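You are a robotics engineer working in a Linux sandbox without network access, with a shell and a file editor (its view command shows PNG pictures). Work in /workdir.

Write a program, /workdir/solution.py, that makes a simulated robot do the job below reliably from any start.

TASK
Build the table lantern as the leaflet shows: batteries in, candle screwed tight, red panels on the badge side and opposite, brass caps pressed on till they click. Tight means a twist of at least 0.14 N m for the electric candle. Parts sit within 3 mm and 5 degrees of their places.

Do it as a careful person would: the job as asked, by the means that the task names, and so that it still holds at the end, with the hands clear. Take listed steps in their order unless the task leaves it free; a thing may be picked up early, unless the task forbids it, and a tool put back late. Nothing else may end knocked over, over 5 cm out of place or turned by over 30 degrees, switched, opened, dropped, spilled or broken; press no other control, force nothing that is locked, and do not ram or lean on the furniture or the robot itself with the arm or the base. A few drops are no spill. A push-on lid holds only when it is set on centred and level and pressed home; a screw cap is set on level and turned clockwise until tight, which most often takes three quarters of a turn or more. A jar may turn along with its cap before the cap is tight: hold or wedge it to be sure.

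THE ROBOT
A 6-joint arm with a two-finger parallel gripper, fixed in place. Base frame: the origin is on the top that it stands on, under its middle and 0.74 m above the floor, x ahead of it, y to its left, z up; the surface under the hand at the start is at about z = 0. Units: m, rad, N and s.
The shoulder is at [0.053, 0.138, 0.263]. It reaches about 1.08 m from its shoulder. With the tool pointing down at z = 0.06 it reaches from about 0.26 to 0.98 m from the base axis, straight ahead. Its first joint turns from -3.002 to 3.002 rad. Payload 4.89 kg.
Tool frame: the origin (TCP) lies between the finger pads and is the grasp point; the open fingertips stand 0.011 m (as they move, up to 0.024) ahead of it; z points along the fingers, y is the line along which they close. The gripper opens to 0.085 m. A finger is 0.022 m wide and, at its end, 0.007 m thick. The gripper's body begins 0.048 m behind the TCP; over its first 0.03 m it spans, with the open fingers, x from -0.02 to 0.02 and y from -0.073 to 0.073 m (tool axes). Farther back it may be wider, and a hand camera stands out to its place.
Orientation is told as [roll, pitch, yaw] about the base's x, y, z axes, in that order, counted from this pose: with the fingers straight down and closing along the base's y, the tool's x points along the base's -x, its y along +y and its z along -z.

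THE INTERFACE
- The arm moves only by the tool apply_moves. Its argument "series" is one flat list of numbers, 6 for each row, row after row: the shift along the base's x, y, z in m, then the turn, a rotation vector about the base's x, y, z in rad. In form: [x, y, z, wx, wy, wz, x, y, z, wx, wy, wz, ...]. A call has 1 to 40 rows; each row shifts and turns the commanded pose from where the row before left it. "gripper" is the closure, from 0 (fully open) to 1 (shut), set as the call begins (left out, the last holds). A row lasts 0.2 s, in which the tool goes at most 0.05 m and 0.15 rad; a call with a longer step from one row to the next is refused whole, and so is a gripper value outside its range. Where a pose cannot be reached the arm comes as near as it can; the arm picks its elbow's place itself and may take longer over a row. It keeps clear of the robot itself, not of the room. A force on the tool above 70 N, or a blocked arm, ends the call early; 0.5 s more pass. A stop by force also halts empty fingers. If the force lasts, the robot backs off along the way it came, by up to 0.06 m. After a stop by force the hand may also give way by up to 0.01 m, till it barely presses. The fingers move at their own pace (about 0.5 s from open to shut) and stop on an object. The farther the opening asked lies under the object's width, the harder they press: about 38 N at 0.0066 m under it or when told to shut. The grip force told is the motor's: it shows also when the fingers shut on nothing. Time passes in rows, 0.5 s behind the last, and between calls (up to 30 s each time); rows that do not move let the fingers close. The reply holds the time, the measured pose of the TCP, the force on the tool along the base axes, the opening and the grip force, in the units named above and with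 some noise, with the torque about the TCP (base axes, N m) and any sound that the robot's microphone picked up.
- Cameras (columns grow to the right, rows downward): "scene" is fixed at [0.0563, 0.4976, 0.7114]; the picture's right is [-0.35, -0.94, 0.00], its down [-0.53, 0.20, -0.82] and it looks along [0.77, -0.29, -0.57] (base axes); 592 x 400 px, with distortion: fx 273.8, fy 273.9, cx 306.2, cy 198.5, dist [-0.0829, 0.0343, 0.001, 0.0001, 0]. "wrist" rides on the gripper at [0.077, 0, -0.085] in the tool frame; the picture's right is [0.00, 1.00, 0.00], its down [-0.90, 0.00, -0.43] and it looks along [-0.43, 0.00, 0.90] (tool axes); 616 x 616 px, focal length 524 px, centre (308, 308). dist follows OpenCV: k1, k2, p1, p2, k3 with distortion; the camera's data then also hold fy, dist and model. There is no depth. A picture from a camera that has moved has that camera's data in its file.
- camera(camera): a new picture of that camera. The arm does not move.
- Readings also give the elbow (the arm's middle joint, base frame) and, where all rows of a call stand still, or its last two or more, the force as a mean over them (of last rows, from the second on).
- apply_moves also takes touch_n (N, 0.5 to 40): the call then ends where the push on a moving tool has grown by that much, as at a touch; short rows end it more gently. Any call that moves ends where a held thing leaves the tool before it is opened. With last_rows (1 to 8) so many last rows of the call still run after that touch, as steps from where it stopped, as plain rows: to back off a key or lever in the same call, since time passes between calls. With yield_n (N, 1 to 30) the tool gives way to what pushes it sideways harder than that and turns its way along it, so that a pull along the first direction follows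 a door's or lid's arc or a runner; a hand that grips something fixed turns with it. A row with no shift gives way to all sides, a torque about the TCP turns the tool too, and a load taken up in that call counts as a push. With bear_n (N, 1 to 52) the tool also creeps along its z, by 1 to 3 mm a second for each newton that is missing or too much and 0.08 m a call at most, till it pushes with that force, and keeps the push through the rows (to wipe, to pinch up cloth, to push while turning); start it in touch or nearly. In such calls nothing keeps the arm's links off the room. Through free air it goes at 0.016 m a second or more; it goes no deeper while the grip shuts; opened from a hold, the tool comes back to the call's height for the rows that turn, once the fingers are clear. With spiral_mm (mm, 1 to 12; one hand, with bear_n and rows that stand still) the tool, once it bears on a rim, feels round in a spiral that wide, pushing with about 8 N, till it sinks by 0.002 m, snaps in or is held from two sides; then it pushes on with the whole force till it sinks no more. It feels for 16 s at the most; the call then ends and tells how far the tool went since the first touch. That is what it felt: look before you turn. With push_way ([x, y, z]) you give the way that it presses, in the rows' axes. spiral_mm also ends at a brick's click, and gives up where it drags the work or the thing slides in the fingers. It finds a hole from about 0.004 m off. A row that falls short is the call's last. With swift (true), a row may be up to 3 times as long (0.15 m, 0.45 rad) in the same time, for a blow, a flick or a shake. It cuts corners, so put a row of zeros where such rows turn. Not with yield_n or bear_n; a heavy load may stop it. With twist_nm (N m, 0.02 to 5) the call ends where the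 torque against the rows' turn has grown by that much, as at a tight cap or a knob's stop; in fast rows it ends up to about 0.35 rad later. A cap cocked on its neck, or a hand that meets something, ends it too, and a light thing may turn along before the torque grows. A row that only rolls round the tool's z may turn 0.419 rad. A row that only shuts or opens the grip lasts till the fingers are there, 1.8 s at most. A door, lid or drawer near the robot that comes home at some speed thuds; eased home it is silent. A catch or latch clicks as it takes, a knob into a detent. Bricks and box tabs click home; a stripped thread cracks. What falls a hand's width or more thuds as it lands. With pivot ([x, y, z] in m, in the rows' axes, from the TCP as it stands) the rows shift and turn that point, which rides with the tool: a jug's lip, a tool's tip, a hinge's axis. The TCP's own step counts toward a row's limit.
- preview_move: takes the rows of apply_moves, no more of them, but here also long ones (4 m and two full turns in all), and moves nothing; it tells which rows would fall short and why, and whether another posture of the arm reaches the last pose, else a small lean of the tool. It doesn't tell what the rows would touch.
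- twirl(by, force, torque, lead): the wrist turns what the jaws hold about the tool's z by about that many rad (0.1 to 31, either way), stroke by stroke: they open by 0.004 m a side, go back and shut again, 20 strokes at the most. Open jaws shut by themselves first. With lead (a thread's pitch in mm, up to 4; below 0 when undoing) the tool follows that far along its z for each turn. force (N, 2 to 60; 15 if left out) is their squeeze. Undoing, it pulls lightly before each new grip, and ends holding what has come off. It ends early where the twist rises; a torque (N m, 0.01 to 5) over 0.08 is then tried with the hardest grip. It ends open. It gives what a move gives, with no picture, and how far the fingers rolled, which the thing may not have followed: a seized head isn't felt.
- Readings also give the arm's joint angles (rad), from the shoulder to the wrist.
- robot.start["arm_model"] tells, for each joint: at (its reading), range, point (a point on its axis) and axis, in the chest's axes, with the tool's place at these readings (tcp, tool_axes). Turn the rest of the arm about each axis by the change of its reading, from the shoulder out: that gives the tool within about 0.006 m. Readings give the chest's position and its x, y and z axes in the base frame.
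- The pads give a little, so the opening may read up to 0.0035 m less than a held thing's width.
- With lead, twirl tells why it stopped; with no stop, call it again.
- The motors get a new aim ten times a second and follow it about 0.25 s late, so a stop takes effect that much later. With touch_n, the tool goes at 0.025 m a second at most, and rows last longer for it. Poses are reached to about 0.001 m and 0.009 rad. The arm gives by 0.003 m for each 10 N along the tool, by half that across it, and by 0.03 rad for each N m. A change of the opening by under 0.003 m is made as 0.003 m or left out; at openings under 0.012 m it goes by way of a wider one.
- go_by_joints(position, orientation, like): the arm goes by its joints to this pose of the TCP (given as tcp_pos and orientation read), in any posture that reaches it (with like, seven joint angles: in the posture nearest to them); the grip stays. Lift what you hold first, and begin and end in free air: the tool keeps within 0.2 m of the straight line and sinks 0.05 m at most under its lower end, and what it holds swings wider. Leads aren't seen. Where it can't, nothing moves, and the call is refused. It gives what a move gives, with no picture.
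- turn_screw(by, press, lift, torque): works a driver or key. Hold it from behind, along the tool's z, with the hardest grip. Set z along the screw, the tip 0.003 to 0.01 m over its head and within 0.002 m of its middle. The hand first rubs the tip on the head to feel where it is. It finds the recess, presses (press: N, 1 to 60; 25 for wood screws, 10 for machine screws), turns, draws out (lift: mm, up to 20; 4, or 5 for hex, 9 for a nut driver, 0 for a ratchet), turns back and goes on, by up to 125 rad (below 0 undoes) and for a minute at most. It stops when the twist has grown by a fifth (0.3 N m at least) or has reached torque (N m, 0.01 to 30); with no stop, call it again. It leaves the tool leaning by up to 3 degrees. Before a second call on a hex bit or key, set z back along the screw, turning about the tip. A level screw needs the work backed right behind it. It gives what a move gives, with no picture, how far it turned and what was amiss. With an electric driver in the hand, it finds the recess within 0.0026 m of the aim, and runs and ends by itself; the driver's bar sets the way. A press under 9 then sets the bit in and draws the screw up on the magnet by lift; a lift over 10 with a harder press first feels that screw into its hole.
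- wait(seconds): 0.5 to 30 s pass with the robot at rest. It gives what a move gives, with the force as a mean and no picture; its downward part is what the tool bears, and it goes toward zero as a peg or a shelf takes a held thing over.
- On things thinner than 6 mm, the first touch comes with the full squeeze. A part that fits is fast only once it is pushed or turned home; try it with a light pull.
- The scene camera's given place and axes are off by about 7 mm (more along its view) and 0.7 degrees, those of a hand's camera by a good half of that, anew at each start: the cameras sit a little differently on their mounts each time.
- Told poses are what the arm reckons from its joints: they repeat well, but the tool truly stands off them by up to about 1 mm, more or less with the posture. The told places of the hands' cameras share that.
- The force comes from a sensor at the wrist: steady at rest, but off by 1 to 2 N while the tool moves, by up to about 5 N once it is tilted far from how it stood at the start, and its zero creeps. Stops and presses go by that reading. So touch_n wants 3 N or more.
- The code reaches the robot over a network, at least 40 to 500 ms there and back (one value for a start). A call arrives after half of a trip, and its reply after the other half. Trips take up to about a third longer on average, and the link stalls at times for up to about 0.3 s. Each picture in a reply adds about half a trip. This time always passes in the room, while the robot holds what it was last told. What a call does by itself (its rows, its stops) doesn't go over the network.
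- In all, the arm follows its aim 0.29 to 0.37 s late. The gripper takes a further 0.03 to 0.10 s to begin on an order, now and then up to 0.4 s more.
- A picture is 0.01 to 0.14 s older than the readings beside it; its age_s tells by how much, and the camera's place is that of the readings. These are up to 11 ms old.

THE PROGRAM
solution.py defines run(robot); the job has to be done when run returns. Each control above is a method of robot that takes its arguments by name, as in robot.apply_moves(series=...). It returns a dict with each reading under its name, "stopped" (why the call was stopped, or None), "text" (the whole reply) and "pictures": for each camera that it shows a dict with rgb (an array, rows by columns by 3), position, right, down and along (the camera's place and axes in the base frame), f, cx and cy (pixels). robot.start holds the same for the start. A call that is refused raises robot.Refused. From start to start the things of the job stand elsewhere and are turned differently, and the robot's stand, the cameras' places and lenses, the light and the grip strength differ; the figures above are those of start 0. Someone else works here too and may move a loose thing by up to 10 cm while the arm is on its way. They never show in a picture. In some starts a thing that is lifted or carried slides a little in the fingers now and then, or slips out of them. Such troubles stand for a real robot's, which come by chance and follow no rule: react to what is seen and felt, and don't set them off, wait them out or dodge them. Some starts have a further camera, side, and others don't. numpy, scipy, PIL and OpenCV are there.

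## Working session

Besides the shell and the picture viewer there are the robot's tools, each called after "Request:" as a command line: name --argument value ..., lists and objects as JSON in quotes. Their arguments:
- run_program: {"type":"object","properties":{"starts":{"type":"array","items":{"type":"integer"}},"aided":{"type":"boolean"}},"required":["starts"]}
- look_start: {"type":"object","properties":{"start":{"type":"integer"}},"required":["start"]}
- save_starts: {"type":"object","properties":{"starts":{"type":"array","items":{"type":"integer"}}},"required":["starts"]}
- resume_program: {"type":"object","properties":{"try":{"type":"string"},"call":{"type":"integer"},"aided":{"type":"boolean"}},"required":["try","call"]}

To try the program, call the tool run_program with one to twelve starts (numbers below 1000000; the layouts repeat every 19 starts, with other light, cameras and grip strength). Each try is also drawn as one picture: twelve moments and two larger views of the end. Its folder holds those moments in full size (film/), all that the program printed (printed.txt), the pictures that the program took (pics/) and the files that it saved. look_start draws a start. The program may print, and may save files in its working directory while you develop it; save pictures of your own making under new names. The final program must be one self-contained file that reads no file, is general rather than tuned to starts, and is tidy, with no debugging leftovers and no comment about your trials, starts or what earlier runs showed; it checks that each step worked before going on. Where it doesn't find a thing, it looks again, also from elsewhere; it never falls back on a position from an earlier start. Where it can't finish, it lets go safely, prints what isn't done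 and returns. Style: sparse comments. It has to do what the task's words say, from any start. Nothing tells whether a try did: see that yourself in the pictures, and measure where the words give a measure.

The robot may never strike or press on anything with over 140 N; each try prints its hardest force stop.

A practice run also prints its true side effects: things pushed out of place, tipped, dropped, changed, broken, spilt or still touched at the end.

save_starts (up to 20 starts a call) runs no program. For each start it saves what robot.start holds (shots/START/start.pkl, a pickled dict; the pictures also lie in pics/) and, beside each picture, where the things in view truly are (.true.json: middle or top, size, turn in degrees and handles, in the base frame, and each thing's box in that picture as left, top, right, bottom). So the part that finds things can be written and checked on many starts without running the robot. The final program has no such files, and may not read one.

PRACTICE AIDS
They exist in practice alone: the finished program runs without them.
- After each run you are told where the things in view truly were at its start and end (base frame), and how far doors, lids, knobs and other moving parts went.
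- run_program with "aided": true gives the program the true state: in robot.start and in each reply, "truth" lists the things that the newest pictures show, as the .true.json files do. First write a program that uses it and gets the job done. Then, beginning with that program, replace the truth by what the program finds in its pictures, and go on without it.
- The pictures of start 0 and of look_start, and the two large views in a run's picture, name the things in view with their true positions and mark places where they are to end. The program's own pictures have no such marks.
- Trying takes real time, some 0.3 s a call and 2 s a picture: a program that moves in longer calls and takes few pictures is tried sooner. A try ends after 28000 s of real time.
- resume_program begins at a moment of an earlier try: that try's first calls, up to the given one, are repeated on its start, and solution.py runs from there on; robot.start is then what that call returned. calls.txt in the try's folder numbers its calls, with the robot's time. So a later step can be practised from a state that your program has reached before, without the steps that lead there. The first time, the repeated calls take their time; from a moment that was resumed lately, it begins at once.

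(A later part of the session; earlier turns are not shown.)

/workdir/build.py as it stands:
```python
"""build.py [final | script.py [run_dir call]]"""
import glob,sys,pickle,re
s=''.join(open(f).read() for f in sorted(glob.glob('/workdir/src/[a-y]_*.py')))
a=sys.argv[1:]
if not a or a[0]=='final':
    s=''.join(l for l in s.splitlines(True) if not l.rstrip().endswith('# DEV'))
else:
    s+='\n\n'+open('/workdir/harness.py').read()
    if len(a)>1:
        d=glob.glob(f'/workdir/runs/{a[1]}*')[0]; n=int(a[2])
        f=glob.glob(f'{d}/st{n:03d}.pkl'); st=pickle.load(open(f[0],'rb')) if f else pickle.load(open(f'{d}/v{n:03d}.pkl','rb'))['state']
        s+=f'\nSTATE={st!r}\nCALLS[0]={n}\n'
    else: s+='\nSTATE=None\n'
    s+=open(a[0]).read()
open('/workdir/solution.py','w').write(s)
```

Request:
run_program --starts '[1049,1043]' --aided true

```text
start 1049: the program ran to its end; ended at 550 s after 218 calls; force stops 0; side effects: none; picture: runs/099_start1049/film.png
truly, at the start (base frame, m): lantern base middle [0.826, -0.351, 0.048], turned -171.0 degrees; lantern battery middle [0.561, -0.338, 0.045], turned 63.0 degrees; lantern battery middle [0.786, -0.14, 0.045], turned 116.0 degrees; grooved post middle [0.59, -0.148, 0.122], turned 90.0 degrees; grooved post middle [0.59, -0.092, 0.122], turned 180.0 degrees; grooved post middle [0.59, -0.038, 0.122], turned 90.0 degrees; grooved post middle [0.59, 0.017, 0.122], turned 0.0 degrees; red paper panel middle [0.63, -0.665, 0.08], turned 180.0 degrees; lattice strip middle [0.795, -0.662, 0.043], turned 180.0 degrees; blue paper panel middle [0.63, -0.61, 0.08], turned -180.0 degrees; lattice strip middle [0.795, -0.607, 0.043], turned 180.0 degrees; red paper panel middle [0.63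, -0.555, 0.08], turned 180.0 degrees; lattice strip middle [0.795, -0.552, 0.043], turned 180.0 degrees; blue paper panel middle [0.63, -0.495, 0.08], turned -180.0 degrees; lattice strip middle [0.795, -0.497, 0.043], turned 180.0 degrees; lantern top frame middle [0.782, 0.033, 0.045], turned 77.0 degrees
truly, at the end (base frame, m): lantern base middle [0.826, -0.351, 0.048], turned -171.0 degrees; lantern battery middle [0.835, -0.35, 0.081], turned -97.0 degrees; lantern battery middle [0.818, -0.353, 0.08], turned -101.0 degrees; grooved post middle [0.59, -0.148, 0.122], turned 90.0 degrees; grooved post middle [0.59, -0.092, 0.122], turned 180.0 degrees; grooved post middle [0.59, -0.038, 0.122], turned 90.0 degrees; grooved post middle [0.59, 0.017, 0.122], turned 0.0 degrees; red paper panel middle [0.63, -0.665, 0.08], turned 180.0 degrees; lattice strip middle [0.795, -0.662, 0.043], turned 180.0 degrees; blue paper panel middle [0.63, -0.61, 0.08], turned -180.0 degrees; lattice strip middle [0.795, -0.607, 0.043], turned 180.0 degrees; red paper panel middle [0.63, -0.555, 0.08], turned 180.0 degrees; lattice strip middle [0.795, -0.552, 0.043], turned 180.0 degrees; blue paper panel middle [0.63, -0.495, 0.08], turned -180.0 degrees; lattice strip middle [0.795, -0.497, 0.043], turned 180.0 degrees; lantern top frame middle [0.782, 0.033, 0.045], turned 77.0 degrees
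topple: True
topple: True
stand up: False
stand up: True
upright now True
batteries in: 2

start 1043: the program ran to its end; ended at 484 s after 193 calls; force stops 0; side effects: none; picture: runs/099_start1043/film.png
truly, at the start (base frame, m): lantern base middle [0.56, -0.365, 0.048], turned -99.0 degrees; lantern battery middle [0.682, -0.273, 0.045], turned 164.0 degrees; lantern battery middle [0.694, -0.125, 0.045], turned 8.0 degrees; grooved post middle [0.54, -0.148, 0.122], turned 90.0 degrees; grooved post middle [0.54, -0.092, 0.122], turned 180.0 degrees; grooved post middle [0.54, -0.038, 0.122], turned 90.0 degrees; grooved post middle [0.54, 0.017, 0.122], turned 0.0 degrees; red paper panel middle [0.58, -0.665, 0.08], turned 180.0 degrees; lattice strip middle [0.745, -0.662, 0.043], turned 180.0 degrees; blue paper panel middle [0.58, -0.61, 0.08], turned -180.0 degrees; lattice strip middle [0.745, -0.607, 0.043], turned 180.0 degrees; red paper panel middle [0.58, -0.555, 0.08], turned 180.0 degrees; lattice strip middle [0.745, -0.552, 0.043], turned 180.0 degrees; blue paper panel middle [0.58, -0.495, 0.08], turned -180.0 degrees; lattice strip middle [0.745, -0.497, 0.043], turned 180.0 degrees; lantern top frame middle [0.715, 0.137, 0.045], turned 145.0 degrees
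truly, at the end (base frame, m): lantern base middle [0.56, -0.365, 0.048], turned -99.0 degrees; lantern battery middle [0.559, -0.373, 0.08], turned -89.0 degrees; lantern battery middle [0.561, -0.357, 0.081], turned 94.0 degrees; grooved post middle [0.54, -0.148, 0.122], turned 90.0 degrees; grooved post middle [0.54, -0.092, 0.122], turned 180.0 degrees; grooved post middle [0.54, -0.038, 0.122], turned 90.0 degrees; red paper panel middle [0.58, -0.665, 0.08], turned 180.0 degrees; lattice strip middle [0.745, -0.662, 0.043], turned 180.0 degrees; blue paper panel middle [0.58, -0.61, 0.08], turned -180.0 degrees; lattice strip middle [0.745, -0.607, 0.043], turned 180.0 degrees; red paper panel middle [0.58, -0.555, 0.08], turned 180.0 degrees; lattice strip middle [0.745, -0.552, 0.043], turned 180.0 degrees; blue paper panel middle [0.58, -0.495, 0.08], turned -180.0 degrees; lattice strip middle [0.745, -0.497, 0.043], turned 180.0 degrees; lantern top frame middle [0.715, 0.137, 0.045], turned 145.0 degrees; electric candle middle [0.758, -0.286, 0.044], turned 134.0 degrees
topple: True
setback: stopped in row 8: the held thing left the tool; the commanded pose is now the measured one
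topple: True
stand up: True
upright now True
stand up: True
upright now True
batteries in: 2
```

```bash
cd /workdir && for i in $(seq 55); do [ -s alldry.out ] && break; sleep 10; done; cat alldry.out | cut -c1-150
```

```text
025_start38 35s down 1 slide [L, L] q [-1.2 -0.6] ok
025_start39 57s down 1 slide [L, L] q [-1.6 -0.1] ok
025_start40 45s down 1 slide [L, L] q [-1.6 -0.3] ok
025_start43 67s down 1 slide [L, L] q [-1.6 -0.3] ok
025_start45 50s down 1 slide [L, L] q [-1.7 -0.3] ok
025_start46 59s down 2 slide [L, L] q [-1.6 -0.2] ok
026_start47 84s down 4 slide [L, L, L, L] q [-1.6 -0.4] ok
026_start48 38s down 2 slide [] q [-1.2 -0.1] ok
026_start50 32s down 1 slide ['base'] q [-1.2 -0.1] ok
026_start51 29s down 0 slide [] q [-1.2 -0.3] ok
026_start52 76s down 2 slide [L, L] q [-1.6 -0.3] ok
026_start53 38s down 0 slide [L, L] q [-1.6 -0.5] ok
026_start56 87s down 4 slide [L, L, L] q [-1.6 -1. ] ok
030_start63 56s down 3 slide [L, L] q [-1.6 -0.2] ok
030_start66 49s down 2 slide [L, L] q [-1.5 -0.9] ok
030_start68 31s down 0 slide [L, L] q [-1.6 -0.4] ok
030_start73 38s down 1 slide [L, L] q [-1.6 -0.2] ok
030_start74 54s down 2 slide [L, L] q [-1.8 -0.6] ok
Traceback (most recent call last):
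  File "/workdir/dry.py", line 64, in <module>
    print(r,dry(first_state(r)),flush=True)
            ~~~^^^^^^^^^^^^^^^^
  File "/workdir/dry.py", line 50, in dry
    LOGS.clear(); w=Dry(Fake(np.array(s['aim']))); restore(w,s); t=time.time(); w.arm.robot.w=0
                                      ~^^^^^^^
TypeError: 'NoneType' object is not subscriptable
034_start120 52s down 2 slide [L, L] q [-1.6 -0.2] ok
034_start121 44s down 0 slide [L, L] q [-1.7 -0.3] {'restock cap': 1}
034_start122 84s down 3 slide [L, L] q [-1.7 -0.2] ok
034_start123 62s down 2 slide [L, L] q [-1.5 -0.1] ok
034_start124 41s down 2 slide [L, L] q [-1.8 -0.2] ok
034_start125 35s down 0 slide [L, L] q [-1.7 -0.4] ok
043_start126 24s down 0 slide ['base'] q [-1.2 -0.1] ok
043_start127 25s down 0 slide [] q [-1.3 -0.3] ok
043_start128 49s down 2 slide [L, L] q [-1.6 -0.3] ok
043_start129 38s down 0 slide [L, L] q [-1.7 -0.5] ok
043_start130 38s down 1 slide [] q [-1.1 -0.3] ok
043_start131 102s down 2 slide [L, L] q [-1.7 -0.8] ok
044_start132 76s down 3 slide [L, L, L] q [-1.7 -0.7] ok
044_start133 63s down 1 slide [L] q [-1.2 -0.6] ok
044_start134 33s down 1 slide [L, L] q [-1.7 -0.1] ok
044_start135 39s down 1 slide [L, L] q [-1.7 -0.3] ok
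044_start136 39s down 2 slide [L, L] q [-1.7 -0.1] ok
045_start137 57s down 3 slide [L, L, L] q [-1.7 -0.5] ok
045_start139 52s down 2 slide [L, L] q [-1.6 -0.2] ok
045_start142 50s down 2 slide [L, L] q [-1.4 -0.1] ok
```

```bash
cd /workdir && python3 build.py final && cp solution.py fin_100.py && rm -rf src_bak_100 && cp -r src src_bak_100 && python3 -c "import solution" && grep -c "" solution.py && grep -n "log(\|DEV\|truth\|open(" solution.py | head
```

```text
2838
393:    gx, gy = gradients(cv2.GaussianBlur(np.log(image + np.float32(15)), (0, 0), blur))
432:        return np.log(cv2.GaussianBlur(self.smooth, (0, 0), 0.8) + 6)
```

Request:
run_program --starts '[1051,1052,1054,1055,1058,1064]'

```text
start 1051: the program ran to its end; ended at 1258 s after 506 calls; force stops 0; side effects: none; picture: runs/100_start1051/film.png
truly, at the start (base frame, m): lantern base middle [0.736, -0.372, 0.048], turned 68.0 degrees; lantern battery middle [0.892, -0.364, 0.045], turned 2.0 degrees; lantern battery middle [0.886, -0.276, 0.045], turned -49.0 degrees; grooved post middle [0.59, -0.198, 0.122], turned 90.0 degrees; grooved post middle [0.59, -0.142, 0.122], turned 180.0 degrees; grooved post middle [0.59, -0.088, 0.122], turned 90.0 degrees; grooved post middle [0.59, -0.033, 0.122], turned 0.0 degrees; red paper panel middle [0.63, -0.715, 0.08], turned 180.0 degrees; lattice strip middle [0.795, -0.713, 0.043], turned 180.0 degrees; blue paper panel middle [0.63, -0.66, 0.08], turned -180.0 degrees; lattice strip middle [0.795, -0.658, 0.043], turned 180.0 degrees; red paper panel middle [0.63, -0.605, 0.08], turned 180.0 degrees; lattice strip middle [0.795, -0.603, 0.043], turned 180.0 degrees; blue paper panel middle [0.63, -0.545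, 0.08], turned -180.0 degrees; lattice strip middle [0.795, -0.548, 0.043], turned 180.0 degrees; lantern top frame middle [0.798, -0.008, 0.045], turned 170.0 degrees
truly, at the end (base frame, m): lantern base middle [0.736, -0.372, 0.048], turned 68.0 degrees; lantern battery middle [0.733, -0.381, 0.081], turned 71.0 degrees; lantern battery middle [0.739, -0.365, 0.081], turned 21.0 degrees; grooved post middle [0.768, -0.448, 0.131], turned 68.0 degrees; grooved post middle [0.811, -0.34, 0.131], turned 158.0 degrees; grooved post middle [0.66, -0.404, 0.131], turned -22.0 degrees; grooved post middle [0.703, -0.297, 0.131], turned -112.0 degrees; red paper panel middle [0.789, -0.394, 0.111], turned 68.0 degrees; lattice strip middle [0.757, -0.318, 0.186], turned 158.0 degrees; blue paper panel middle [0.714, -0.426, 0.111], turned -22.0 degrees; lattice strip middle [0.682, -0.351, 0.186], turned -112.0 degrees; red paper panel middle [0.682, -0.351, 0.111], turned -112.0 degrees; lattice strip middle [0.789, -0.394, 0.186], turned 68.0 degrees; blue paper panel middle [0.757, -0.318, 0.111], turned -22.0 degrees; lattice strip middle [0.714, -0.426, 0.186], turned -22.0 degrees; lantern top frame middle [0.735, -0.372, 0.23], turned 68.0 degrees
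setback: the candle has shifted
setback: no room for the fingers at the strip
the lantern is built

start 1052: the program ran to its end; ended at 1193 s after 475 calls; force stops 0; side effects: none; picture: runs/100_start1052/film.png
truly, at the start (base frame, m): lantern base middle [0.764, -0.286, 0.048], turned 29.0 degrees; lantern battery middle [0.754, -0.09, 0.045], turned 65.0 degrees; lantern battery middle [0.494, -0.119, 0.045], turned -62.0 degrees; grooved post middle [0.59, -0.148, 0.122], turned 90.0 degrees; grooved post middle [0.59, -0.092, 0.122], turned 180.0 degrees; grooved post middle [0.59, -0.038, 0.122], turned 90.0 degrees; grooved post middle [0.59, 0.017, 0.122], turned 0.0 degrees; red paper panel middle [0.63, -0.665, 0.08], turned 180.0 degrees; lattice strip middle [0.795, -0.663, 0.043], turned 180.0 degrees; blue paper panel middle [0.63, -0.61, 0.08], turned -180.0 degrees; lattice strip middle [0.795, -0.608, 0.043], turned 180.0 degrees; red paper panel middle [0.63, -0.555, 0.08], turned 180.0 degrees; lattice strip middle [0.795, -0.553, 0.043], turned 180.0 degrees; blue paper panel middle [0.63, -0.495, 0.08], turned -180.0 degrees; lattice strip middle [0.795, -0.498, 0.043], turned 180.0 degrees; lantern top frame middle [0.774, 0.05, 0.045], turned 78.0 degrees
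truly, at the end (base frame, m): lantern base middle [0.764, -0.286, 0.048], turned 29.0 degrees; lantern battery middle [0.771, -0.282, 0.081], turned 95.0 degrees; lantern battery middle [0.757, -0.29, 0.08], turned -78.0 degrees; grooved post middle [0.843, -0.308, 0.131], turned 119.0 degrees; grooved post middle [0.787, -0.206, 0.131], turned -151.0 degrees; grooved post middle [0.741, -0.364, 0.131], turned 28.0 degrees; grooved post middle [0.685, -0.263, 0.131], turned -62.0 degrees; red paper panel middle [0.792, -0.337, 0.111], turned 29.0 degrees; lattice strip middle [0.736, -0.235, 0.186], turned -151.0 degrees; blue paper panel middle [0.815, -0.257, 0.111], turned 119.0 degrees; lattice strip middle [0.792, -0.337, 0.186], turned 29.0 degrees; red paper panel middle [0.736, -0.235, 0.111], turned -151.0 degrees; lattice strip middle [0.815, -0.257, 0.186], turned 119.0 degrees; blue paper panel middle [0.713, -0.313, 0.111], turned -61.0 degrees; lattice strip middle [0.713, -0.314, 0.186], turned -61.0 degrees; lantern top frame middle [0.764, -0.285, 0.23], turned 29.0 degrees
setback: the candle is not where it was
setback: the candle is not where it was
setback: the lantern does not show where it was
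the lantern is built

start 1054: the program ran to its end; ended at 1218 s after 506 calls; force stops 0; side effects: none; picture: runs/100_start1054/film.png
truly, at the start (base frame, m): lantern base middle [0.664, -0.369, 0.048], turned -115.0 degrees; lantern battery middle [0.821, -0.441, 0.045], turned -14.0 degrees; lantern battery middle [0.8, 0.044, 0.045], turned -24.0 degrees; grooved post middle [0.54, -0.148, 0.122], turned 90.0 degrees; grooved post middle [0.54, -0.092, 0.122], turned 180.0 degrees; grooved post middle [0.54, -0.038, 0.122], turned 90.0 degrees; grooved post middle [0.54, 0.017, 0.122], turned 0.0 degrees; red paper panel middle [0.58, -0.665, 0.08], turned 180.0 degrees; lattice strip middle [0.745, -0.663, 0.043], turned 180.0 degrees; blue paper panel middle [0.58, -0.61, 0.08], turned -180.0 degrees; lattice strip middle [0.745, -0.608, 0.043], turned 180.0 degrees; red paper panel middle [0.58, -0.555, 0.08], turned 180.0 degrees; lattice strip middle [0.745, -0.553, 0.043], turned 180.0 degrees; blue paper panel middle [0.58, -0.495, 0.08], turned -180.0 degrees; lattice strip middle [0.745, -0.498, 0.043], turned 180.0 degrees; lantern top frame middle [0.673, 0.035, 0.045], turned 81.0 degrees
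truly, at the end (base frame, m): lantern base middle [0.664, -0.368, 0.048], turned -115.0 degrees; lantern battery middle [0.66, -0.376, 0.08], turned -129.0 degrees; lantern battery middle [0.667, -0.361, 0.081], turned -138.0 degrees; grooved post middle [0.691, -0.446, 0.131], turned 65.0 degrees; grooved post middle [0.741, -0.341, 0.131], turned 155.0 degrees; grooved post middle [0.586, -0.396, 0.131], turned -25.0 degrees; grooved post middle [0.636, -0.291, 0.131], turned -115.0 degrees; red paper panel middle [0.716, -0.393, 0.111], turned 65.0 degrees; lattice strip middle [0.611, -0.343, 0.186], turned -115.0 degrees; blue paper panel middle [0.639, -0.421, 0.111], turned -25.0 degrees; lattice strip middle [0.716, -0.393, 0.186], turned 64.0 degrees; red paper panel middle [0.611, -0.343, 0.111], turned -115.0 degrees; lattice strip middle [0.639, -0.421, 0.186], turned -25.0 degrees; blue paper panel middle [0.689, -0.316, 0.111], turned -25.0 degrees; lattice strip middle [0.689, -0.316, 0.186], turned -25.0 degrees; lantern top frame middle [0.664, -0.368, 0.23], turned -115.0 degrees
setback: the fingers missed the cap
setback: stopped in row 7: the held thing left the tool; the commanded pose is now the measured one
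setback: the cap slipped out of the fingers
the lantern is built

start 1055: the program ran to its end; ended at 1109 s after 478 calls; force stops 0; side effects: none; picture: runs/100_start1055/film.png
truly, at the start (base frame, m): lantern base middle [0.615, -0.355, 0.048], turned 99.0 degrees; lantern battery middle [0.544, -0.231, 0.045], turned -88.0 degrees; lantern battery middle [0.789, -0.389, 0.045], turned 154.0 degrees; grooved post middle [0.54, -0.148, 0.122], turned 90.0 degrees; grooved post middle [0.54, -0.092, 0.122], turned 180.0 degrees; grooved post middle [0.54, -0.038, 0.122], turned 90.0 degrees; grooved post middle [0.54, 0.017, 0.122], turned 0.0 degrees; red paper panel middle [0.58, -0.665, 0.08], turned 180.0 degrees; lattice strip middle [0.745, -0.662, 0.043], turned 180.0 degrees; blue paper panel middle [0.58, -0.61, 0.08], turned -180.0 degrees; lattice strip middle [0.745, -0.607, 0.043], turned 180.0 degrees; red paper panel middle [0.58, -0.555, 0.08], turned 180.0 degrees; lattice strip middle [0.745, -0.552, 0.043], turned 180.0 degrees; blue paper panel middle [0.58, -0.495, 0.08], turned -180.0 degrees; lattice strip middle [0.745, -0.497, 0.043], turned 180.0 degrees; lantern top frame middle [0.691, 0.142, 0.045], turned -116.0 degrees
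truly, at the end (base frame, m): lantern base middle [0.615, -0.355, 0.048], turned 99.0 degrees; lantern battery middle [0.614, -0.348, 0.08], turned 13.0 degrees; lantern battery middle [0.617, -0.364, 0.08], turned -107.0 degrees; grooved post middle [0.682, -0.403, 0.131], turned 99.0 degrees; grooved post middle [0.663, -0.289, 0.131], turned -171.0 degrees; grooved post middle [0.567, -0.422, 0.131], turned 9.0 degrees; grooved post middle [0.548, -0.308, 0.131], turned -81.0 degrees; red paper panel middle [0.673, -0.346, 0.111], turned 99.0 degrees; lattice strip middle [0.558, -0.364, 0.186], turned -81.0 degrees; blue paper panel middle [0.624, -0.413, 0.111], turned 9.0 degrees; lattice strip middle [0.672, -0.346, 0.186], turned 99.0 degrees; red paper panel middle [0.558, -0.364, 0.111], turned -81.0 degrees; lattice strip middle [0.624, -0.413, 0.186], turned 9.0 degrees; blue paper panel middle [0.606, -0.298, 0.111], turned -171.0 degrees; lattice strip middle [0.606, -0.298, 0.186], turned -171.0 degrees; lantern top frame middle [0.614, -0.356, 0.23], turned 99.0 degrees
setback: the cap is not where it was
the lantern is built

start 1058: the program ran to its end; ended at 984 s after 426 calls; force stops 0; side effects: none; picture: runs/100_start1058/film.png
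truly, at the start (base frame, m): lantern base middle [0.606, -0.343, 0.048], turned -36.0 degrees; lantern battery middle [0.75, -0.351, 0.045], turned -146.0 degrees; lantern battery middle [0.746, -0.162, 0.045], turned 178.0 degrees; grooved post middle [0.54, -0.148, 0.122], turned 90.0 degrees; grooved post middle [0.54, -0.092, 0.122], turned 180.0 degrees; grooved post middle [0.54, -0.038, 0.122], turned 90.0 degrees; grooved post middle [0.54, 0.017, 0.122], turned 0.0 degrees; red paper panel middle [0.58, -0.665, 0.08], turned 180.0 degrees; lattice strip middle [0.745, -0.663, 0.043], turned 180.0 degrees; blue paper panel middle [0.58, -0.61, 0.08], turned -180.0 degrees; lattice strip middle [0.745, -0.608, 0.043], turned 180.0 degrees; red paper panel middle [0.58, -0.555, 0.08], turned 180.0 degrees; lattice strip middle [0.745, -0.553, 0.043], turned 180.0 degrees; blue paper panel middle [0.58, -0.495, 0.08], turned -180.0 degrees; lattice strip middle [0.745, -0.498, 0.043], turned 180.0 degrees; lantern top frame middle [0.694, 0.042, 0.045], turned 92.0 degrees
truly, at the end (base frame, m): lantern base middle [0.602, -0.344, 0.048], turned -37.0 degrees; grooved post middle [0.684, -0.332, 0.131], turned 143.0 degrees; grooved post middle [0.614, -0.425, 0.131], turned 54.0 degrees; grooved post middle [0.59, -0.262, 0.131], turned -126.0 degrees; grooved post middle [0.521, -0.356, 0.131], turned -37.0 degrees; red paper panel middle [0.637, -0.297, 0.111], turned -37.0 degrees; blue paper panel middle [0.649, -0.379, 0.111], turned 53.0 degrees; lattice strip middle [0.637, -0.297, 0.186], turned -37.0 degrees; red paper panel middle [0.567, -0.39, 0.111], turned -36.0 degrees; lattice strip middle [0.567, -0.39, 0.186], turned -36.0 degrees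; blue paper panel middle [0.555, -0.309, 0.111], turned -127.0 degrees; lattice strip middle [0.555, -0.309, 0.186], turned -127.0 degrees; lantern top frame middle [0.602, -0.344, 0.23], turned -36.0 degrees; electric candle middle [0.602, -0.344, 0.103], turned -28.0 degrees; corner cap middle [0.59, -0.262, 0.228], turned 9.0 degrees; corner cap middle [0.521, -0.356, 0.228], turned -96.0 degrees
the lantern is built

start 1064: the program ran to its end; ended at 1125 s after 473 calls; force stops 0; side effects: none; picture: runs/100_start1064/film.png
truly, at the start (base frame, m): lantern base middle [0.537, 0.071, 0.028], turned 45.0 degrees; lantern battery middle [0.58, -0.055, 0.025], turned 46.0 degrees; lantern battery middle [0.49, 0.206, 0.025], turned -169.0 degrees; grooved post middle [0.596, 0.256, 0.102], turned 45.0 degrees; grooved post middle [0.635, 0.295, 0.102], turned 135.0 degrees; grooved post middle [0.674, 0.334, 0.102], turned 45.0 degrees; grooved post middle [0.712, 0.373, 0.102], turned -45.0 degrees; red paper panel middle [0.258, -0.138, 0.06], turned 135.0 degrees; lattice strip middle [0.377, -0.253, 0.023], turned 135.0 degrees; blue paper panel middle [0.297, -0.099, 0.06], turned 135.0 degrees; lattice strip middle [0.415, -0.214, 0.023], turned 135.0 degrees; red paper panel middle [0.336, -0.06, 0.06], turned 135.0 degrees; lattice strip middle [0.454, -0.175, 0.023], turned 135.0 degrees; blue paper panel middle [0.378, -0.018, 0.06], turned 135.0 degrees; lattice strip middle [0.493, -0.136, 0.023], turned 135.0 degrees; lantern top frame middle [0.852, 0.232, 0.025], turned -147.0 degrees
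truly, at the end (base frame, m): lantern base middle [0.537, 0.071, 0.028], turned 45.0 degrees; lantern battery middle [0.542, 0.076, 0.061], turned 91.0 degrees; lantern battery middle [0.531, 0.065, 0.06], turned -121.0 degrees; grooved post middle [0.455, 0.071, 0.111], turned -46.0 degrees; grooved post middle [0.537, -0.011, 0.111], turned 45.0 degrees; grooved post middle [0.537, 0.153, 0.111], turned -135.0 degrees; grooved post middle [0.619, 0.07, 0.111], turned 135.0 degrees; red paper panel middle [0.496, 0.112, 0.091], turned -135.0 degrees; lattice strip middle [0.496, 0.029, 0.166], turned -45.0 degrees; blue paper panel middle [0.496, 0.029, 0.091], turned -45.0 degrees; lattice strip middle [0.496, 0.112, 0.166], turned -135.0 degrees; red paper panel middle [0.578, 0.029, 0.091], turned 45.0 degrees; lattice strip middle [0.578, 0.029, 0.166], turned 45.0 degrees; blue paper panel middle [0.578, 0.111, 0.091], turned 135.0 degrees; lattice strip middle [0.578, 0.111, 0.166], turned 135.0 degrees; lantern top frame middle [0.536, 0.07, 0.21], turned 45.0 degrees
setback: the lantern does not show where it was
the lantern is built
```

Request:
run_program --starts '[1059,1075,1076,1072,1068,1060]'

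```text
start 1059: the program ran to its end; ended at 1339 s after 536 calls; force stops 0; side effects: none; picture: runs/101_start1059/film.png
truly, at the start (base frame, m): lantern base middle [0.741, -0.263, 0.048], turned -72.0 degrees; lantern battery middle [0.675, 0.121, 0.045], turned 56.0 degrees; lantern battery middle [0.699, -0.139, 0.045], turned 109.0 degrees; grooved post middle [0.59, -0.148, 0.122], turned 90.0 degrees; grooved post middle [0.59, -0.092, 0.122], turned 180.0 degrees; grooved post middle [0.59, -0.038, 0.122], turned 90.0 degrees; grooved post middle [0.59, 0.017, 0.122], turned 0.0 degrees; red paper panel middle [0.63, -0.665, 0.08], turned 180.0 degrees; lattice strip middle [0.795, -0.663, 0.043], turned 180.0 degrees; blue paper panel middle [0.63, -0.61, 0.08], turned -180.0 degrees; lattice strip middle [0.795, -0.608, 0.043], turned 180.0 degrees; red paper panel middle [0.63, -0.555, 0.08], turned 180.0 degrees; lattice strip middle [0.795, -0.553, 0.043], turned 180.0 degrees; blue paper panel middle [0.63, -0.495, 0.08], turned -180.0 degrees; lattice strip middle [0.795, -0.498, 0.043], turned 180.0 degrees; lantern top frame middle [0.81, 0.013, 0.045], turned 92.0 degrees
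truly, at the end (base frame, m): lantern base middle [0.74, -0.262, 0.048], turned -72.0 degrees; lantern battery middle [0.738, -0.254, 0.08], turned -24.0 degrees; lantern battery middle [0.743, -0.27, 0.081], turned 4.0 degrees; grooved post middle [0.813, -0.3, 0.131], turned 107.0 degrees; grooved post middle [0.778, -0.189, 0.131], turned -162.0 degrees; grooved post middle [0.703, -0.335, 0.131], turned 17.0 degrees; grooved post middle [0.667, -0.224, 0.131], turned -72.0 degrees; red paper panel middle [0.796, -0.245, 0.111], turned 108.0 degrees; lattice strip middle [0.685, -0.28, 0.186], turned -72.0 degrees; blue paper panel middle [0.758, -0.317, 0.111], turned 18.0 degrees; lattice strip middle [0.796, -0.245, 0.186], turned 108.0 degrees; red paper panel middle [0.685, -0.28, 0.111], turned -72.0 degrees; lattice strip middle [0.758, -0.318, 0.186], turned 18.0 degrees; blue paper panel middle [0.723, -0.207, 0.111], turned -162.0 degrees; lattice strip middle [0.723, -0.207, 0.186], turned -162.0 degrees; lantern top frame middle [0.74, -0.262, 0.23], turned -72.0 degrees
setback: stopped in row 4: the held thing left the tool; the commanded pose is now the measured one
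setback: the panel slipped out of the fingers
setback: stopped in row 21: the held thing left the tool; the commanded pose is now the measured one
setback: the cap slipped out of the fingers
the lantern is built

start 1075: the program ran to its end; ended at 1182 s after 500 calls; force stops 0; side effects: none; picture: runs/101_start1075/film.png
truly, at the start (base frame, m): lantern base middle [0.668, -0.306, 0.048], turned -162.0 degrees; lantern battery middle [0.81, -0.438, 0.045], turned 70.0 degrees; lantern battery middle [0.753, -0.154, 0.045], turned -74.0 degrees; grooved post middle [0.59, -0.148, 0.122], turned 90.0 degrees; grooved post middle [0.59, -0.092, 0.122], turned 180.0 degrees; grooved post middle [0.59, -0.038, 0.122], turned 90.0 degrees; grooved post middle [0.59, 0.017, 0.122], turned 0.0 degrees; red paper panel middle [0.63, -0.665, 0.08], turned 180.0 degrees; lattice strip middle [0.795, -0.663, 0.043], turned 180.0 degrees; blue paper panel middle [0.63, -0.61, 0.08], turned -180.0 degrees; lattice strip middle [0.795, -0.608, 0.043], turned 180.0 degrees; red paper panel middle [0.63, -0.555, 0.08], turned 180.0 degrees; lattice strip middle [0.795, -0.553, 0.043], turned 180.0 degrees; blue paper panel middle [0.63, -0.495, 0.08], turned -180.0 degrees; lattice strip middle [0.795, -0.498, 0.043], turned 180.0 degrees; lantern top frame middle [0.815, -0.006, 0.045], turned 78.0 degrees
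truly, at the end (base frame, m): lantern base middle [0.667, -0.305, 0.048], turned -162.0 degrees; grooved post middle [0.74, -0.343, 0.131], turned 108.0 degrees; grooved post middle [0.704, -0.232, 0.131], turned -162.0 degrees; grooved post middle [0.63, -0.379, 0.131], turned 18.0 degrees; grooved post middle [0.594, -0.268, 0.131], turned -72.0 degrees; red paper panel middle [0.685, -0.361, 0.111], turned 18.0 degrees; lattice strip middle [0.612, -0.324, 0.186], turned -72.0 degrees; blue paper panel middle [0.722, -0.288, 0.111], turned 108.0 degrees; lattice strip middle [0.723, -0.287, 0.186], turned 108.0 degrees; red paper panel middle [0.649, -0.25, 0.111], turned -162.0 degrees; lattice strip middle [0.685, -0.36, 0.186], turned 18.0 degrees; blue paper panel middle [0.612, -0.324, 0.111], turned -72.0 degrees; lattice strip middle [0.649, -0.25, 0.186], turned -162.0 degrees; lantern top frame middle [0.667, -0.306, 0.23], turned -162.0 degrees; electric candle middle [0.667, -0.305, 0.103], turned -109.0 degrees; corner cap middle [0.704, -0.233, 0.228], turned 108.0 degrees
setback: the lantern does not show where it was
setback: the cap slipped out of the fingers
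the lantern is built

start 1076: the program ran to its end; ended at 1325 s after 534 calls; force stops 0; side effects: none; picture: runs/101_start1076/film.png
truly, at the start (base frame, m): lantern base middle [0.721, -0.385, 0.048], turned 85.0 degrees; lantern battery middle [0.665, -0.246, 0.045], turned 69.0 degrees; lantern battery middle [0.653, -0.173, 0.045], turned -110.0 degrees; grooved post middle [0.54, -0.148, 0.122], turned 90.0 degrees; grooved post middle [0.54, -0.092, 0.122], turned 180.0 degrees; grooved post middle [0.54, -0.038, 0.122], turned 90.0 degrees; grooved post middle [0.54, 0.017, 0.122], turned 0.0 degrees; red paper panel middle [0.58, -0.665, 0.08], turned 180.0 degrees; lattice strip middle [0.745, -0.663, 0.043], turned 180.0 degrees; blue paper panel middle [0.58, -0.61, 0.08], turned -180.0 degrees; lattice strip middle [0.745, -0.608, 0.043], turned 180.0 degrees; red paper panel middle [0.58, -0.555, 0.08], turned 180.0 degrees; lattice strip middle [0.745, -0.553, 0.043], turned 180.0 degrees; blue paper panel middle [0.58, -0.495, 0.08], turned -180.0 degrees; lattice strip middle [0.745, -0.498, 0.043], turned 180.0 degrees; lantern top frame middle [0.707, 0.007, 0.045], turned -61.0 degrees
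truly, at the end (base frame, m): lantern base middle [0.722, -0.358, 0.048], turned 85.0 degrees; grooved post middle [0.775, -0.421, 0.131], turned 85.0 degrees; grooved post middle [0.785, -0.305, 0.131], turned 175.0 degrees; grooved post middle [0.659, -0.41, 0.131], turned -5.0 degrees; grooved post middle [0.669, -0.295, 0.131], turned -96.0 degrees; red paper panel middle [0.78, -0.364, 0.111], turned 85.0 degrees; lattice strip middle [0.78, -0.363, 0.186], turned 85.0 degrees; blue paper panel middle [0.717, -0.416, 0.111], turned -5.0 degrees; lattice strip middle [0.717, -0.416, 0.186], turned -5.0 degrees; red paper panel middle [0.664, -0.353, 0.111], turned -95.0 degrees; lattice strip middle [0.727, -0.3, 0.186], turned 175.0 degrees; blue paper panel middle [0.727, -0.3, 0.111], turned 175.0 degrees; lattice strip middle [0.664, -0.353, 0.186], turned -95.0 degrees; lantern top frame middle [0.722, -0.358, 0.23], turned -95.0 degrees; electric candle middle [0.722, -0.358, 0.103], turned -101.0 degrees; corner cap middle [0.775, -0.421, 0.228], turned -110.0 degrees
setback: the cap has shifted
setback: stopped in row 19: the held thing left the tool; the commanded pose is now the measured one
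setback: the cap slipped out of the fingers
the lantern is built

start 1072: the program ran to its end; ended at 1256 s after 479 calls; force stops 0; side effects: none; picture: runs/101_start1072/film.png
truly, at the start (base frame, m): lantern base middle [0.683, -0.299, 0.048], turned 142.0 degrees; lantern battery middle [0.844, -0.232, 0.045], turned -56.0 degrees; lantern battery middle [0.881, -0.187, 0.045], turned 140.0 degrees; grooved post middle [0.59, -0.148, 0.122], turned 90.0 degrees; grooved post middle [0.59, -0.092, 0.122], turned 180.0 degrees; grooved post middle [0.59, -0.038, 0.122], turned 90.0 degrees; grooved post middle [0.59, 0.017, 0.122], turned 0.0 degrees; red paper panel middle [0.63, -0.665, 0.08], turned 180.0 degrees; lattice strip middle [0.795, -0.663, 0.043], turned 180.0 degrees; blue paper panel middle [0.63, -0.61, 0.08], turned -180.0 degrees; lattice strip middle [0.795, -0.608, 0.043], turned 180.0 degrees; red paper panel middle [0.63, -0.555, 0.08], turned 180.0 degrees; lattice strip middle [0.795, -0.553, 0.043], turned 180.0 degrees; blue paper panel middle [0.63, -0.495, 0.08], turned -180.0 degrees; lattice strip middle [0.795, -0.498, 0.043], turned 180.0 degrees; lantern top frame middle [0.744, 0.11, 0.045], turned -12.0 degrees
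truly, at the end (base frame, m): lantern base middle [0.683, -0.299, 0.048], turned 142.0 degrees; lantern battery middle [0.676, -0.294, 0.08], turned -93.0 degrees; lantern battery middle [0.69, -0.305, 0.081], turned -50.0 degrees; grooved post middle [0.692, -0.38, 0.131], turned 52.0 degrees; grooved post middle [0.764, -0.289, 0.131], turned 142.0 degrees; grooved post middle [0.673, -0.217, 0.131], turned -128.0 degrees; grooved post middle [0.601, -0.309, 0.131], turned -38.0 degrees; red paper panel middle [0.718, -0.253, 0.111], turned -38.0 degrees; lattice strip middle [0.637, -0.263, 0.186], turned -128.0 degrees; blue paper panel middle [0.728, -0.335, 0.111], turned 52.0 degrees; lattice strip middle [0.728, -0.335, 0.186], turned 52.0 degrees; red paper panel middle [0.646, -0.345, 0.111], turned -38.0 degrees; lattice strip middle [0.718, -0.254, 0.186], turned -38.0 degrees; blue paper panel middle [0.637, -0.264, 0.111], turned -128.0 degrees; lattice strip middle [0.646, -0.345, 0.186], turned -38.0 degrees; lantern top frame middle [0.682, -0.298, 0.23], turned -38.0 degrees
the lantern is built

start 1068: the program ran to its end; ended at 1283 s after 518 calls; force stops 0; side effects: none; picture: runs/101_start1068/film.png
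truly, at the start (base frame, m): lantern base middle [0.826, -0.351, 0.048], turned -171.0 degrees; lantern battery middle [0.561, -0.338, 0.045], turned 63.0 degrees; lantern battery middle [0.786, -0.14, 0.045], turned 116.0 degrees; grooved post middle [0.59, -0.148, 0.122], turned 90.0 degrees; grooved post middle [0.59, -0.092, 0.122], turned 180.0 degrees; grooved post middle [0.59, -0.038, 0.122], turned 90.0 degrees; grooved post middle [0.59, 0.017, 0.122], turned 0.0 degrees; red paper panel middle [0.63, -0.665, 0.08], turned 180.0 degrees; lattice strip middle [0.795, -0.663, 0.043], turned 180.0 degrees; blue paper panel middle [0.63, -0.61, 0.08], turned -180.0 degrees; lattice strip middle [0.795, -0.608, 0.043], turned 180.0 degrees; red paper panel middle [0.63, -0.555, 0.08], turned 180.0 degrees; lattice strip middle [0.795, -0.553, 0.043], turned 180.0 degrees; blue paper panel middle [0.63, -0.495, 0.08], turned -180.0 degrees; lattice strip middle [0.795, -0.498, 0.043], turned 180.0 degrees; lantern top frame middle [0.782, 0.033, 0.045], turned 77.0 degrees
truly, at the end (base frame, m): lantern base middle [0.825, -0.351, 0.048], turned -171.0 degrees; grooved post middle [0.874, -0.285, 0.131], turned -170.0 degrees; grooved post middle [0.777, -0.418, 0.131], turned 9.0 degrees; grooved post middle [0.759, -0.303, 0.131], turned -81.0 degrees; grooved post middle [0.892, -0.4, 0.131], turned 99.0 degrees; red paper panel middle [0.834, -0.409, 0.111], turned -171.0 degrees; lattice strip middle [0.816, -0.294, 0.186], turned -171.0 degrees; blue paper panel middle [0.768, -0.36, 0.111], turned -81.0 degrees; lattice strip middle [0.768, -0.361, 0.186], turned -81.0 degrees; red paper panel middle [0.816, -0.294, 0.111], turned -171.0 degrees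; lattice strip middle [0.883, -0.342, 0.186], turned 99.0 degrees; blue paper panel middle [0.883, -0.342, 0.111], turned -81.0 degrees; lattice strip middle [0.835, -0.409, 0.186], turned -171.0 degrees; lantern top frame middle [0.826, -0.351, 0.23], turned 9.0 degrees; electric candle middle [0.825, -0.351, 0.103], turned -140.0 degrees; corner cap middle [0.777, -0.418, 0.228], turned -140.0 degrees
setback: the cap has shifted
the lantern is built

start 1060: the program ran to its end; ended at 1093 s after 458 calls; force stops 0; side effects: none; picture: runs/101_start1060/film.png
truly, at the start (base frame, m): lantern base middle [0.67, -0.324, 0.048], turned 72.0 degrees; lantern battery middle [0.546, -0.188, 0.045], turned 18.0 degrees; lantern battery middle [0.87, -0.393, 0.045], turned 156.0 degrees; grooved post middle [0.59, -0.148, 0.122], turned 90.0 degrees; grooved post middle [0.59, -0.092, 0.122], turned 180.0 degrees; grooved post middle [0.59, -0.038, 0.122], turned 90.0 degrees; grooved post middle [0.59, 0.017, 0.122], turned 0.0 degrees; red paper panel middle [0.63, -0.665, 0.08], turned 180.0 degrees; lattice strip middle [0.795, -0.663, 0.043], turned 180.0 degrees; blue paper panel middle [0.63, -0.61, 0.08], turned -180.0 degrees; lattice strip middle [0.795, -0.608, 0.043], turned 180.0 degrees; red paper panel middle [0.63, -0.555, 0.08], turned 180.0 degrees; lattice strip middle [0.795, -0.553, 0.043], turned 180.0 degrees; blue paper panel middle [0.63, -0.495, 0.08], turned -180.0 degrees; lattice strip middle [0.795, -0.498, 0.043], turned 180.0 degrees; lantern top frame middle [0.758, 0.012, 0.045], turned -136.0 degrees
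truly, at the end (base frame, m): lantern base middle [0.67, -0.324, 0.048], turned 72.0 degrees; grooved post middle [0.706, -0.397, 0.131], turned 71.0 degrees; grooved post middle [0.743, -0.287, 0.131], turned 161.0 degrees; grooved post middle [0.596, -0.36, 0.131], turned -18.0 degrees; grooved post middle [0.633, -0.25, 0.131], turned -108.0 degrees; red paper panel middle [0.725, -0.343, 0.111], turned 71.0 degrees; lattice strip middle [0.615, -0.305, 0.186], turned -109.0 degrees; blue paper panel middle [0.651, -0.379, 0.111], turned -19.0 degrees; lattice strip middle [0.725, -0.343, 0.186], turned 71.0 degrees; red paper panel middle [0.615, -0.306, 0.111], turned -108.0 degrees; lattice strip middle [0.651, -0.379, 0.186], turned -19.0 degrees; blue paper panel middle [0.688, -0.269, 0.111], turned -19.0 degrees; lattice strip middle [0.688, -0.269, 0.186], turned -19.0 degrees; lantern top frame middle [0.67, -0.324, 0.23], turned 72.0 degrees; electric candle middle [0.67, -0.324, 0.103], turned -97.0 degrees; corner cap middle [0.633, -0.25, 0.228], turned 118.0 degrees
the lantern is built
```

View /workdir/runs/100_start1054/film.png

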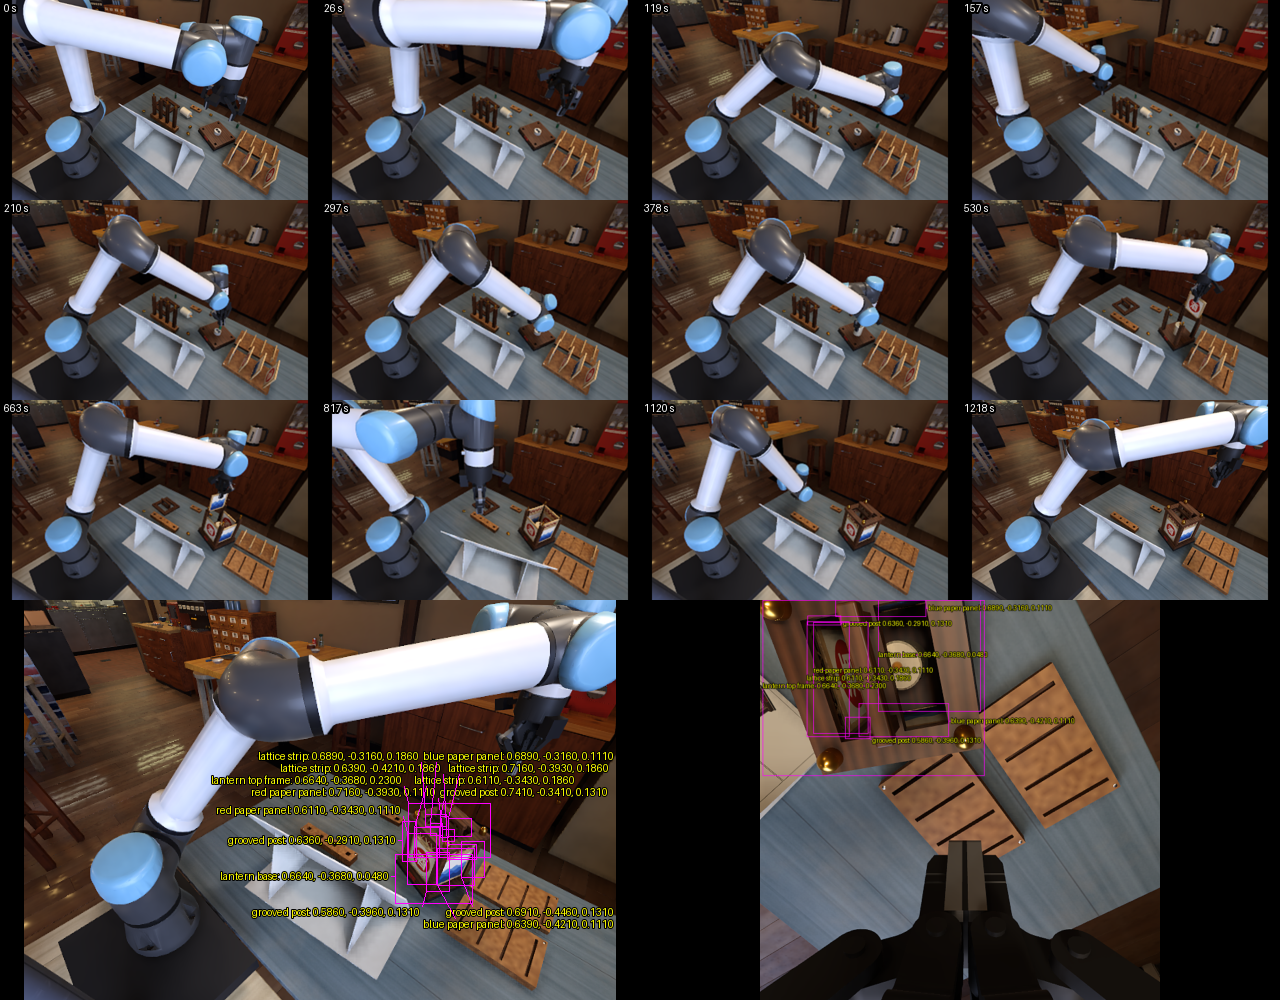

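```bash
cd /workdir && for d in runs/100_* runs/101_*; do echo $d $(tail -1 $d/calls.txt | cut -c1-60); done; python3 build.py insp.py
```

```text
runs/100_start1051 506 1257.7 s apply_moves
runs/100_start1052 475 1192.7 s apply_moves
runs/100_start1054 506 1218.3 s apply_moves
runs/100_start1055 478 1109.2 s apply_moves
runs/100_start1058 426 983.9 s apply_moves
runs/100_start1064 473 1124.5 s apply_moves
runs/101_start1059 536 1338.5 s apply_moves
runs/101_start1060 458 1093.4 s apply_moves
runs/101_start1068 518 1283.2 s apply_moves
runs/101_start1072 479 1256.4 s apply_moves
runs/101_start1075 500 1182.3 s apply_moves
runs/101_start1076 534 1325.3 s apply_moves
```

Request:
resume_program --try "101_start1059" --call 536 --aided true

```text
start 1059: the program ran to its end; ended at 1396 s after 36 calls; force stops 0; side effects: none; picture: runs/102_start1059/film.png
truly, at the start (base frame, m): lantern base middle [0.741, -0.263, 0.048], turned -72.0 degrees; lantern battery middle [0.675, 0.121, 0.045], turned 56.0 degrees; lantern battery middle [0.699, -0.139, 0.045], turned 109.0 degrees; grooved post middle [0.59, -0.148, 0.122], turned 90.0 degrees; grooved post middle [0.59, -0.092, 0.122], turned 180.0 degrees; grooved post middle [0.59, -0.038, 0.122], turned 90.0 degrees; grooved post middle [0.59, 0.017, 0.122], turned 0.0 degrees; red paper panel middle [0.63, -0.665, 0.08], turned 180.0 degrees; lattice strip middle [0.795, -0.663, 0.043], turned 180.0 degrees; blue paper panel middle [0.63, -0.61, 0.08], turned -180.0 degrees; lattice strip middle [0.795, -0.608, 0.043], turned 180.0 degrees; red paper panel middle [0.63, -0.555, 0.08], turned 180.0 degrees; lattice strip middle [0.795, -0.553, 0.043], turned 180.0 degrees; blue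 paper panel middle [0.63, -0.495, 0.08], turned -180.0 degrees; lattice strip middle [0.795, -0.498, 0.043], turned 180.0 degrees; lantern top frame middle [0.81, 0.013, 0.045], turned 92.0 degrees
truly, at the end (base frame, m): lantern base middle [0.74, -0.262, 0.048], turned -72.0 degrees; lantern battery middle [0.738, -0.254, 0.08], turned -24.0 degrees; lantern battery middle [0.743, -0.27, 0.081], turned 4.0 degrees; grooved post middle [0.813, -0.3, 0.131], turned 107.0 degrees; grooved post middle [0.778, -0.189, 0.131], turned -162.0 degrees; grooved post middle [0.703, -0.335, 0.131], turned 17.0 degrees; grooved post middle [0.667, -0.224, 0.131], turned -72.0 degrees; red paper panel middle [0.796, -0.245, 0.111], turned 108.0 degrees; lattice strip middle [0.685, -0.28, 0.186], turned -72.0 degrees; blue paper panel middle [0.758, -0.317, 0.111], turned 18.0 degrees; lattice strip middle [0.796, -0.245, 0.186], turned 108.0 degrees; red paper panel middle [0.685, -0.28, 0.111], turned -72.0 degrees; lattice strip middle [0.758, -0.318, 0.186], turned 18.0 degrees; blue paper panel middle [0.723, -0.207, 0.111], turned -162.0 degrees; lattice strip middle [0.723, -0.207, 0.186], turned -162.0 degrees; lantern top frame middle [0.74, -0.262, 0.23], turned -72.0 degrees
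battery 2/2 0.9mm 1deg; candle 0/1; post 4/4 0.8mm 0deg; panel 4/4 1.2mm 0deg; strip 4/4 1.3mm 0deg; frame 1/1 0.5mm 0deg; cap 0/4
cap tops over their clicked height, mm: [1.3 1.2 1.3 1.4] new click: False
```

Request:
resume_program --try "100_start1054" --call 506 --aided true

```text
start 1054: the program ran to its end; ended at 1272 s after 36 calls; force stops 0; side effects: none; picture: runs/103_start1054/film.png
truly, at the start (base frame, m): lantern base middle [0.664, -0.369, 0.048], turned -115.0 degrees; lantern battery middle [0.821, -0.441, 0.045], turned -14.0 degrees; lantern battery middle [0.8, 0.044, 0.045], turned -24.0 degrees; grooved post middle [0.54, -0.148, 0.122], turned 90.0 degrees; grooved post middle [0.54, -0.092, 0.122], turned 180.0 degrees; grooved post middle [0.54, -0.038, 0.122], turned 90.0 degrees; grooved post middle [0.54, 0.017, 0.122], turned 0.0 degrees; red paper panel middle [0.58, -0.665, 0.08], turned 180.0 degrees; lattice strip middle [0.745, -0.663, 0.043], turned 180.0 degrees; blue paper panel middle [0.58, -0.61, 0.08], turned -180.0 degrees; lattice strip middle [0.745, -0.608, 0.043], turned 180.0 degrees; red paper panel middle [0.58, -0.555, 0.08], turned 180.0 degrees; lattice strip middle [0.745, -0.553, 0.043], turned 180.0 degrees; blue paper panel middle [0.58, -0.495, 0.08], turned -180.0 degrees; lattice strip middle [0.745, -0.498, 0.043], turned 180.0 degrees; lantern top frame middle [0.673, 0.035, 0.045], turned 81.0 degrees
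truly, at the end (base frame, m): lantern base middle [0.664, -0.368, 0.048], turned -115.0 degrees; lantern battery middle [0.66, -0.376, 0.08], turned -129.0 degrees; lantern battery middle [0.667, -0.361, 0.081], turned -138.0 degrees; grooved post middle [0.691, -0.446, 0.131], turned 65.0 degrees; grooved post middle [0.741, -0.341, 0.131], turned 155.0 degrees; grooved post middle [0.586, -0.396, 0.131], turned -25.0 degrees; grooved post middle [0.636, -0.291, 0.131], turned -115.0 degrees; red paper panel middle [0.716, -0.393, 0.111], turned 65.0 degrees; lattice strip middle [0.611, -0.343, 0.186], turned -115.0 degrees; blue paper panel middle [0.639, -0.421, 0.111], turned -25.0 degrees; lattice strip middle [0.716, -0.393, 0.186], turned 64.0 degrees; red paper panel middle [0.611, -0.343, 0.111], turned -115.0 degrees; lattice strip middle [0.639, -0.421, 0.186], turned -25.0 degrees; blue paper panel middle [0.689, -0.316, 0.111], turned -25.0 degrees; lattice strip middle [0.689, -0.316, 0.186], turned -25.0 degrees; lantern top frame middle [0.664, -0.368, 0.23], turned -115.0 degrees
battery 2/2 1.2mm 1deg; candle 0/1; post 4/4 1.4mm 0deg; panel 4/4 0.7mm 0deg; strip 4/4 0.9mm 0deg; frame 1/1 0.5mm 0deg; cap 0/4
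cap tops over their clicked height, mm: [0.6 0.6 0.8 0.6] new click: False
```

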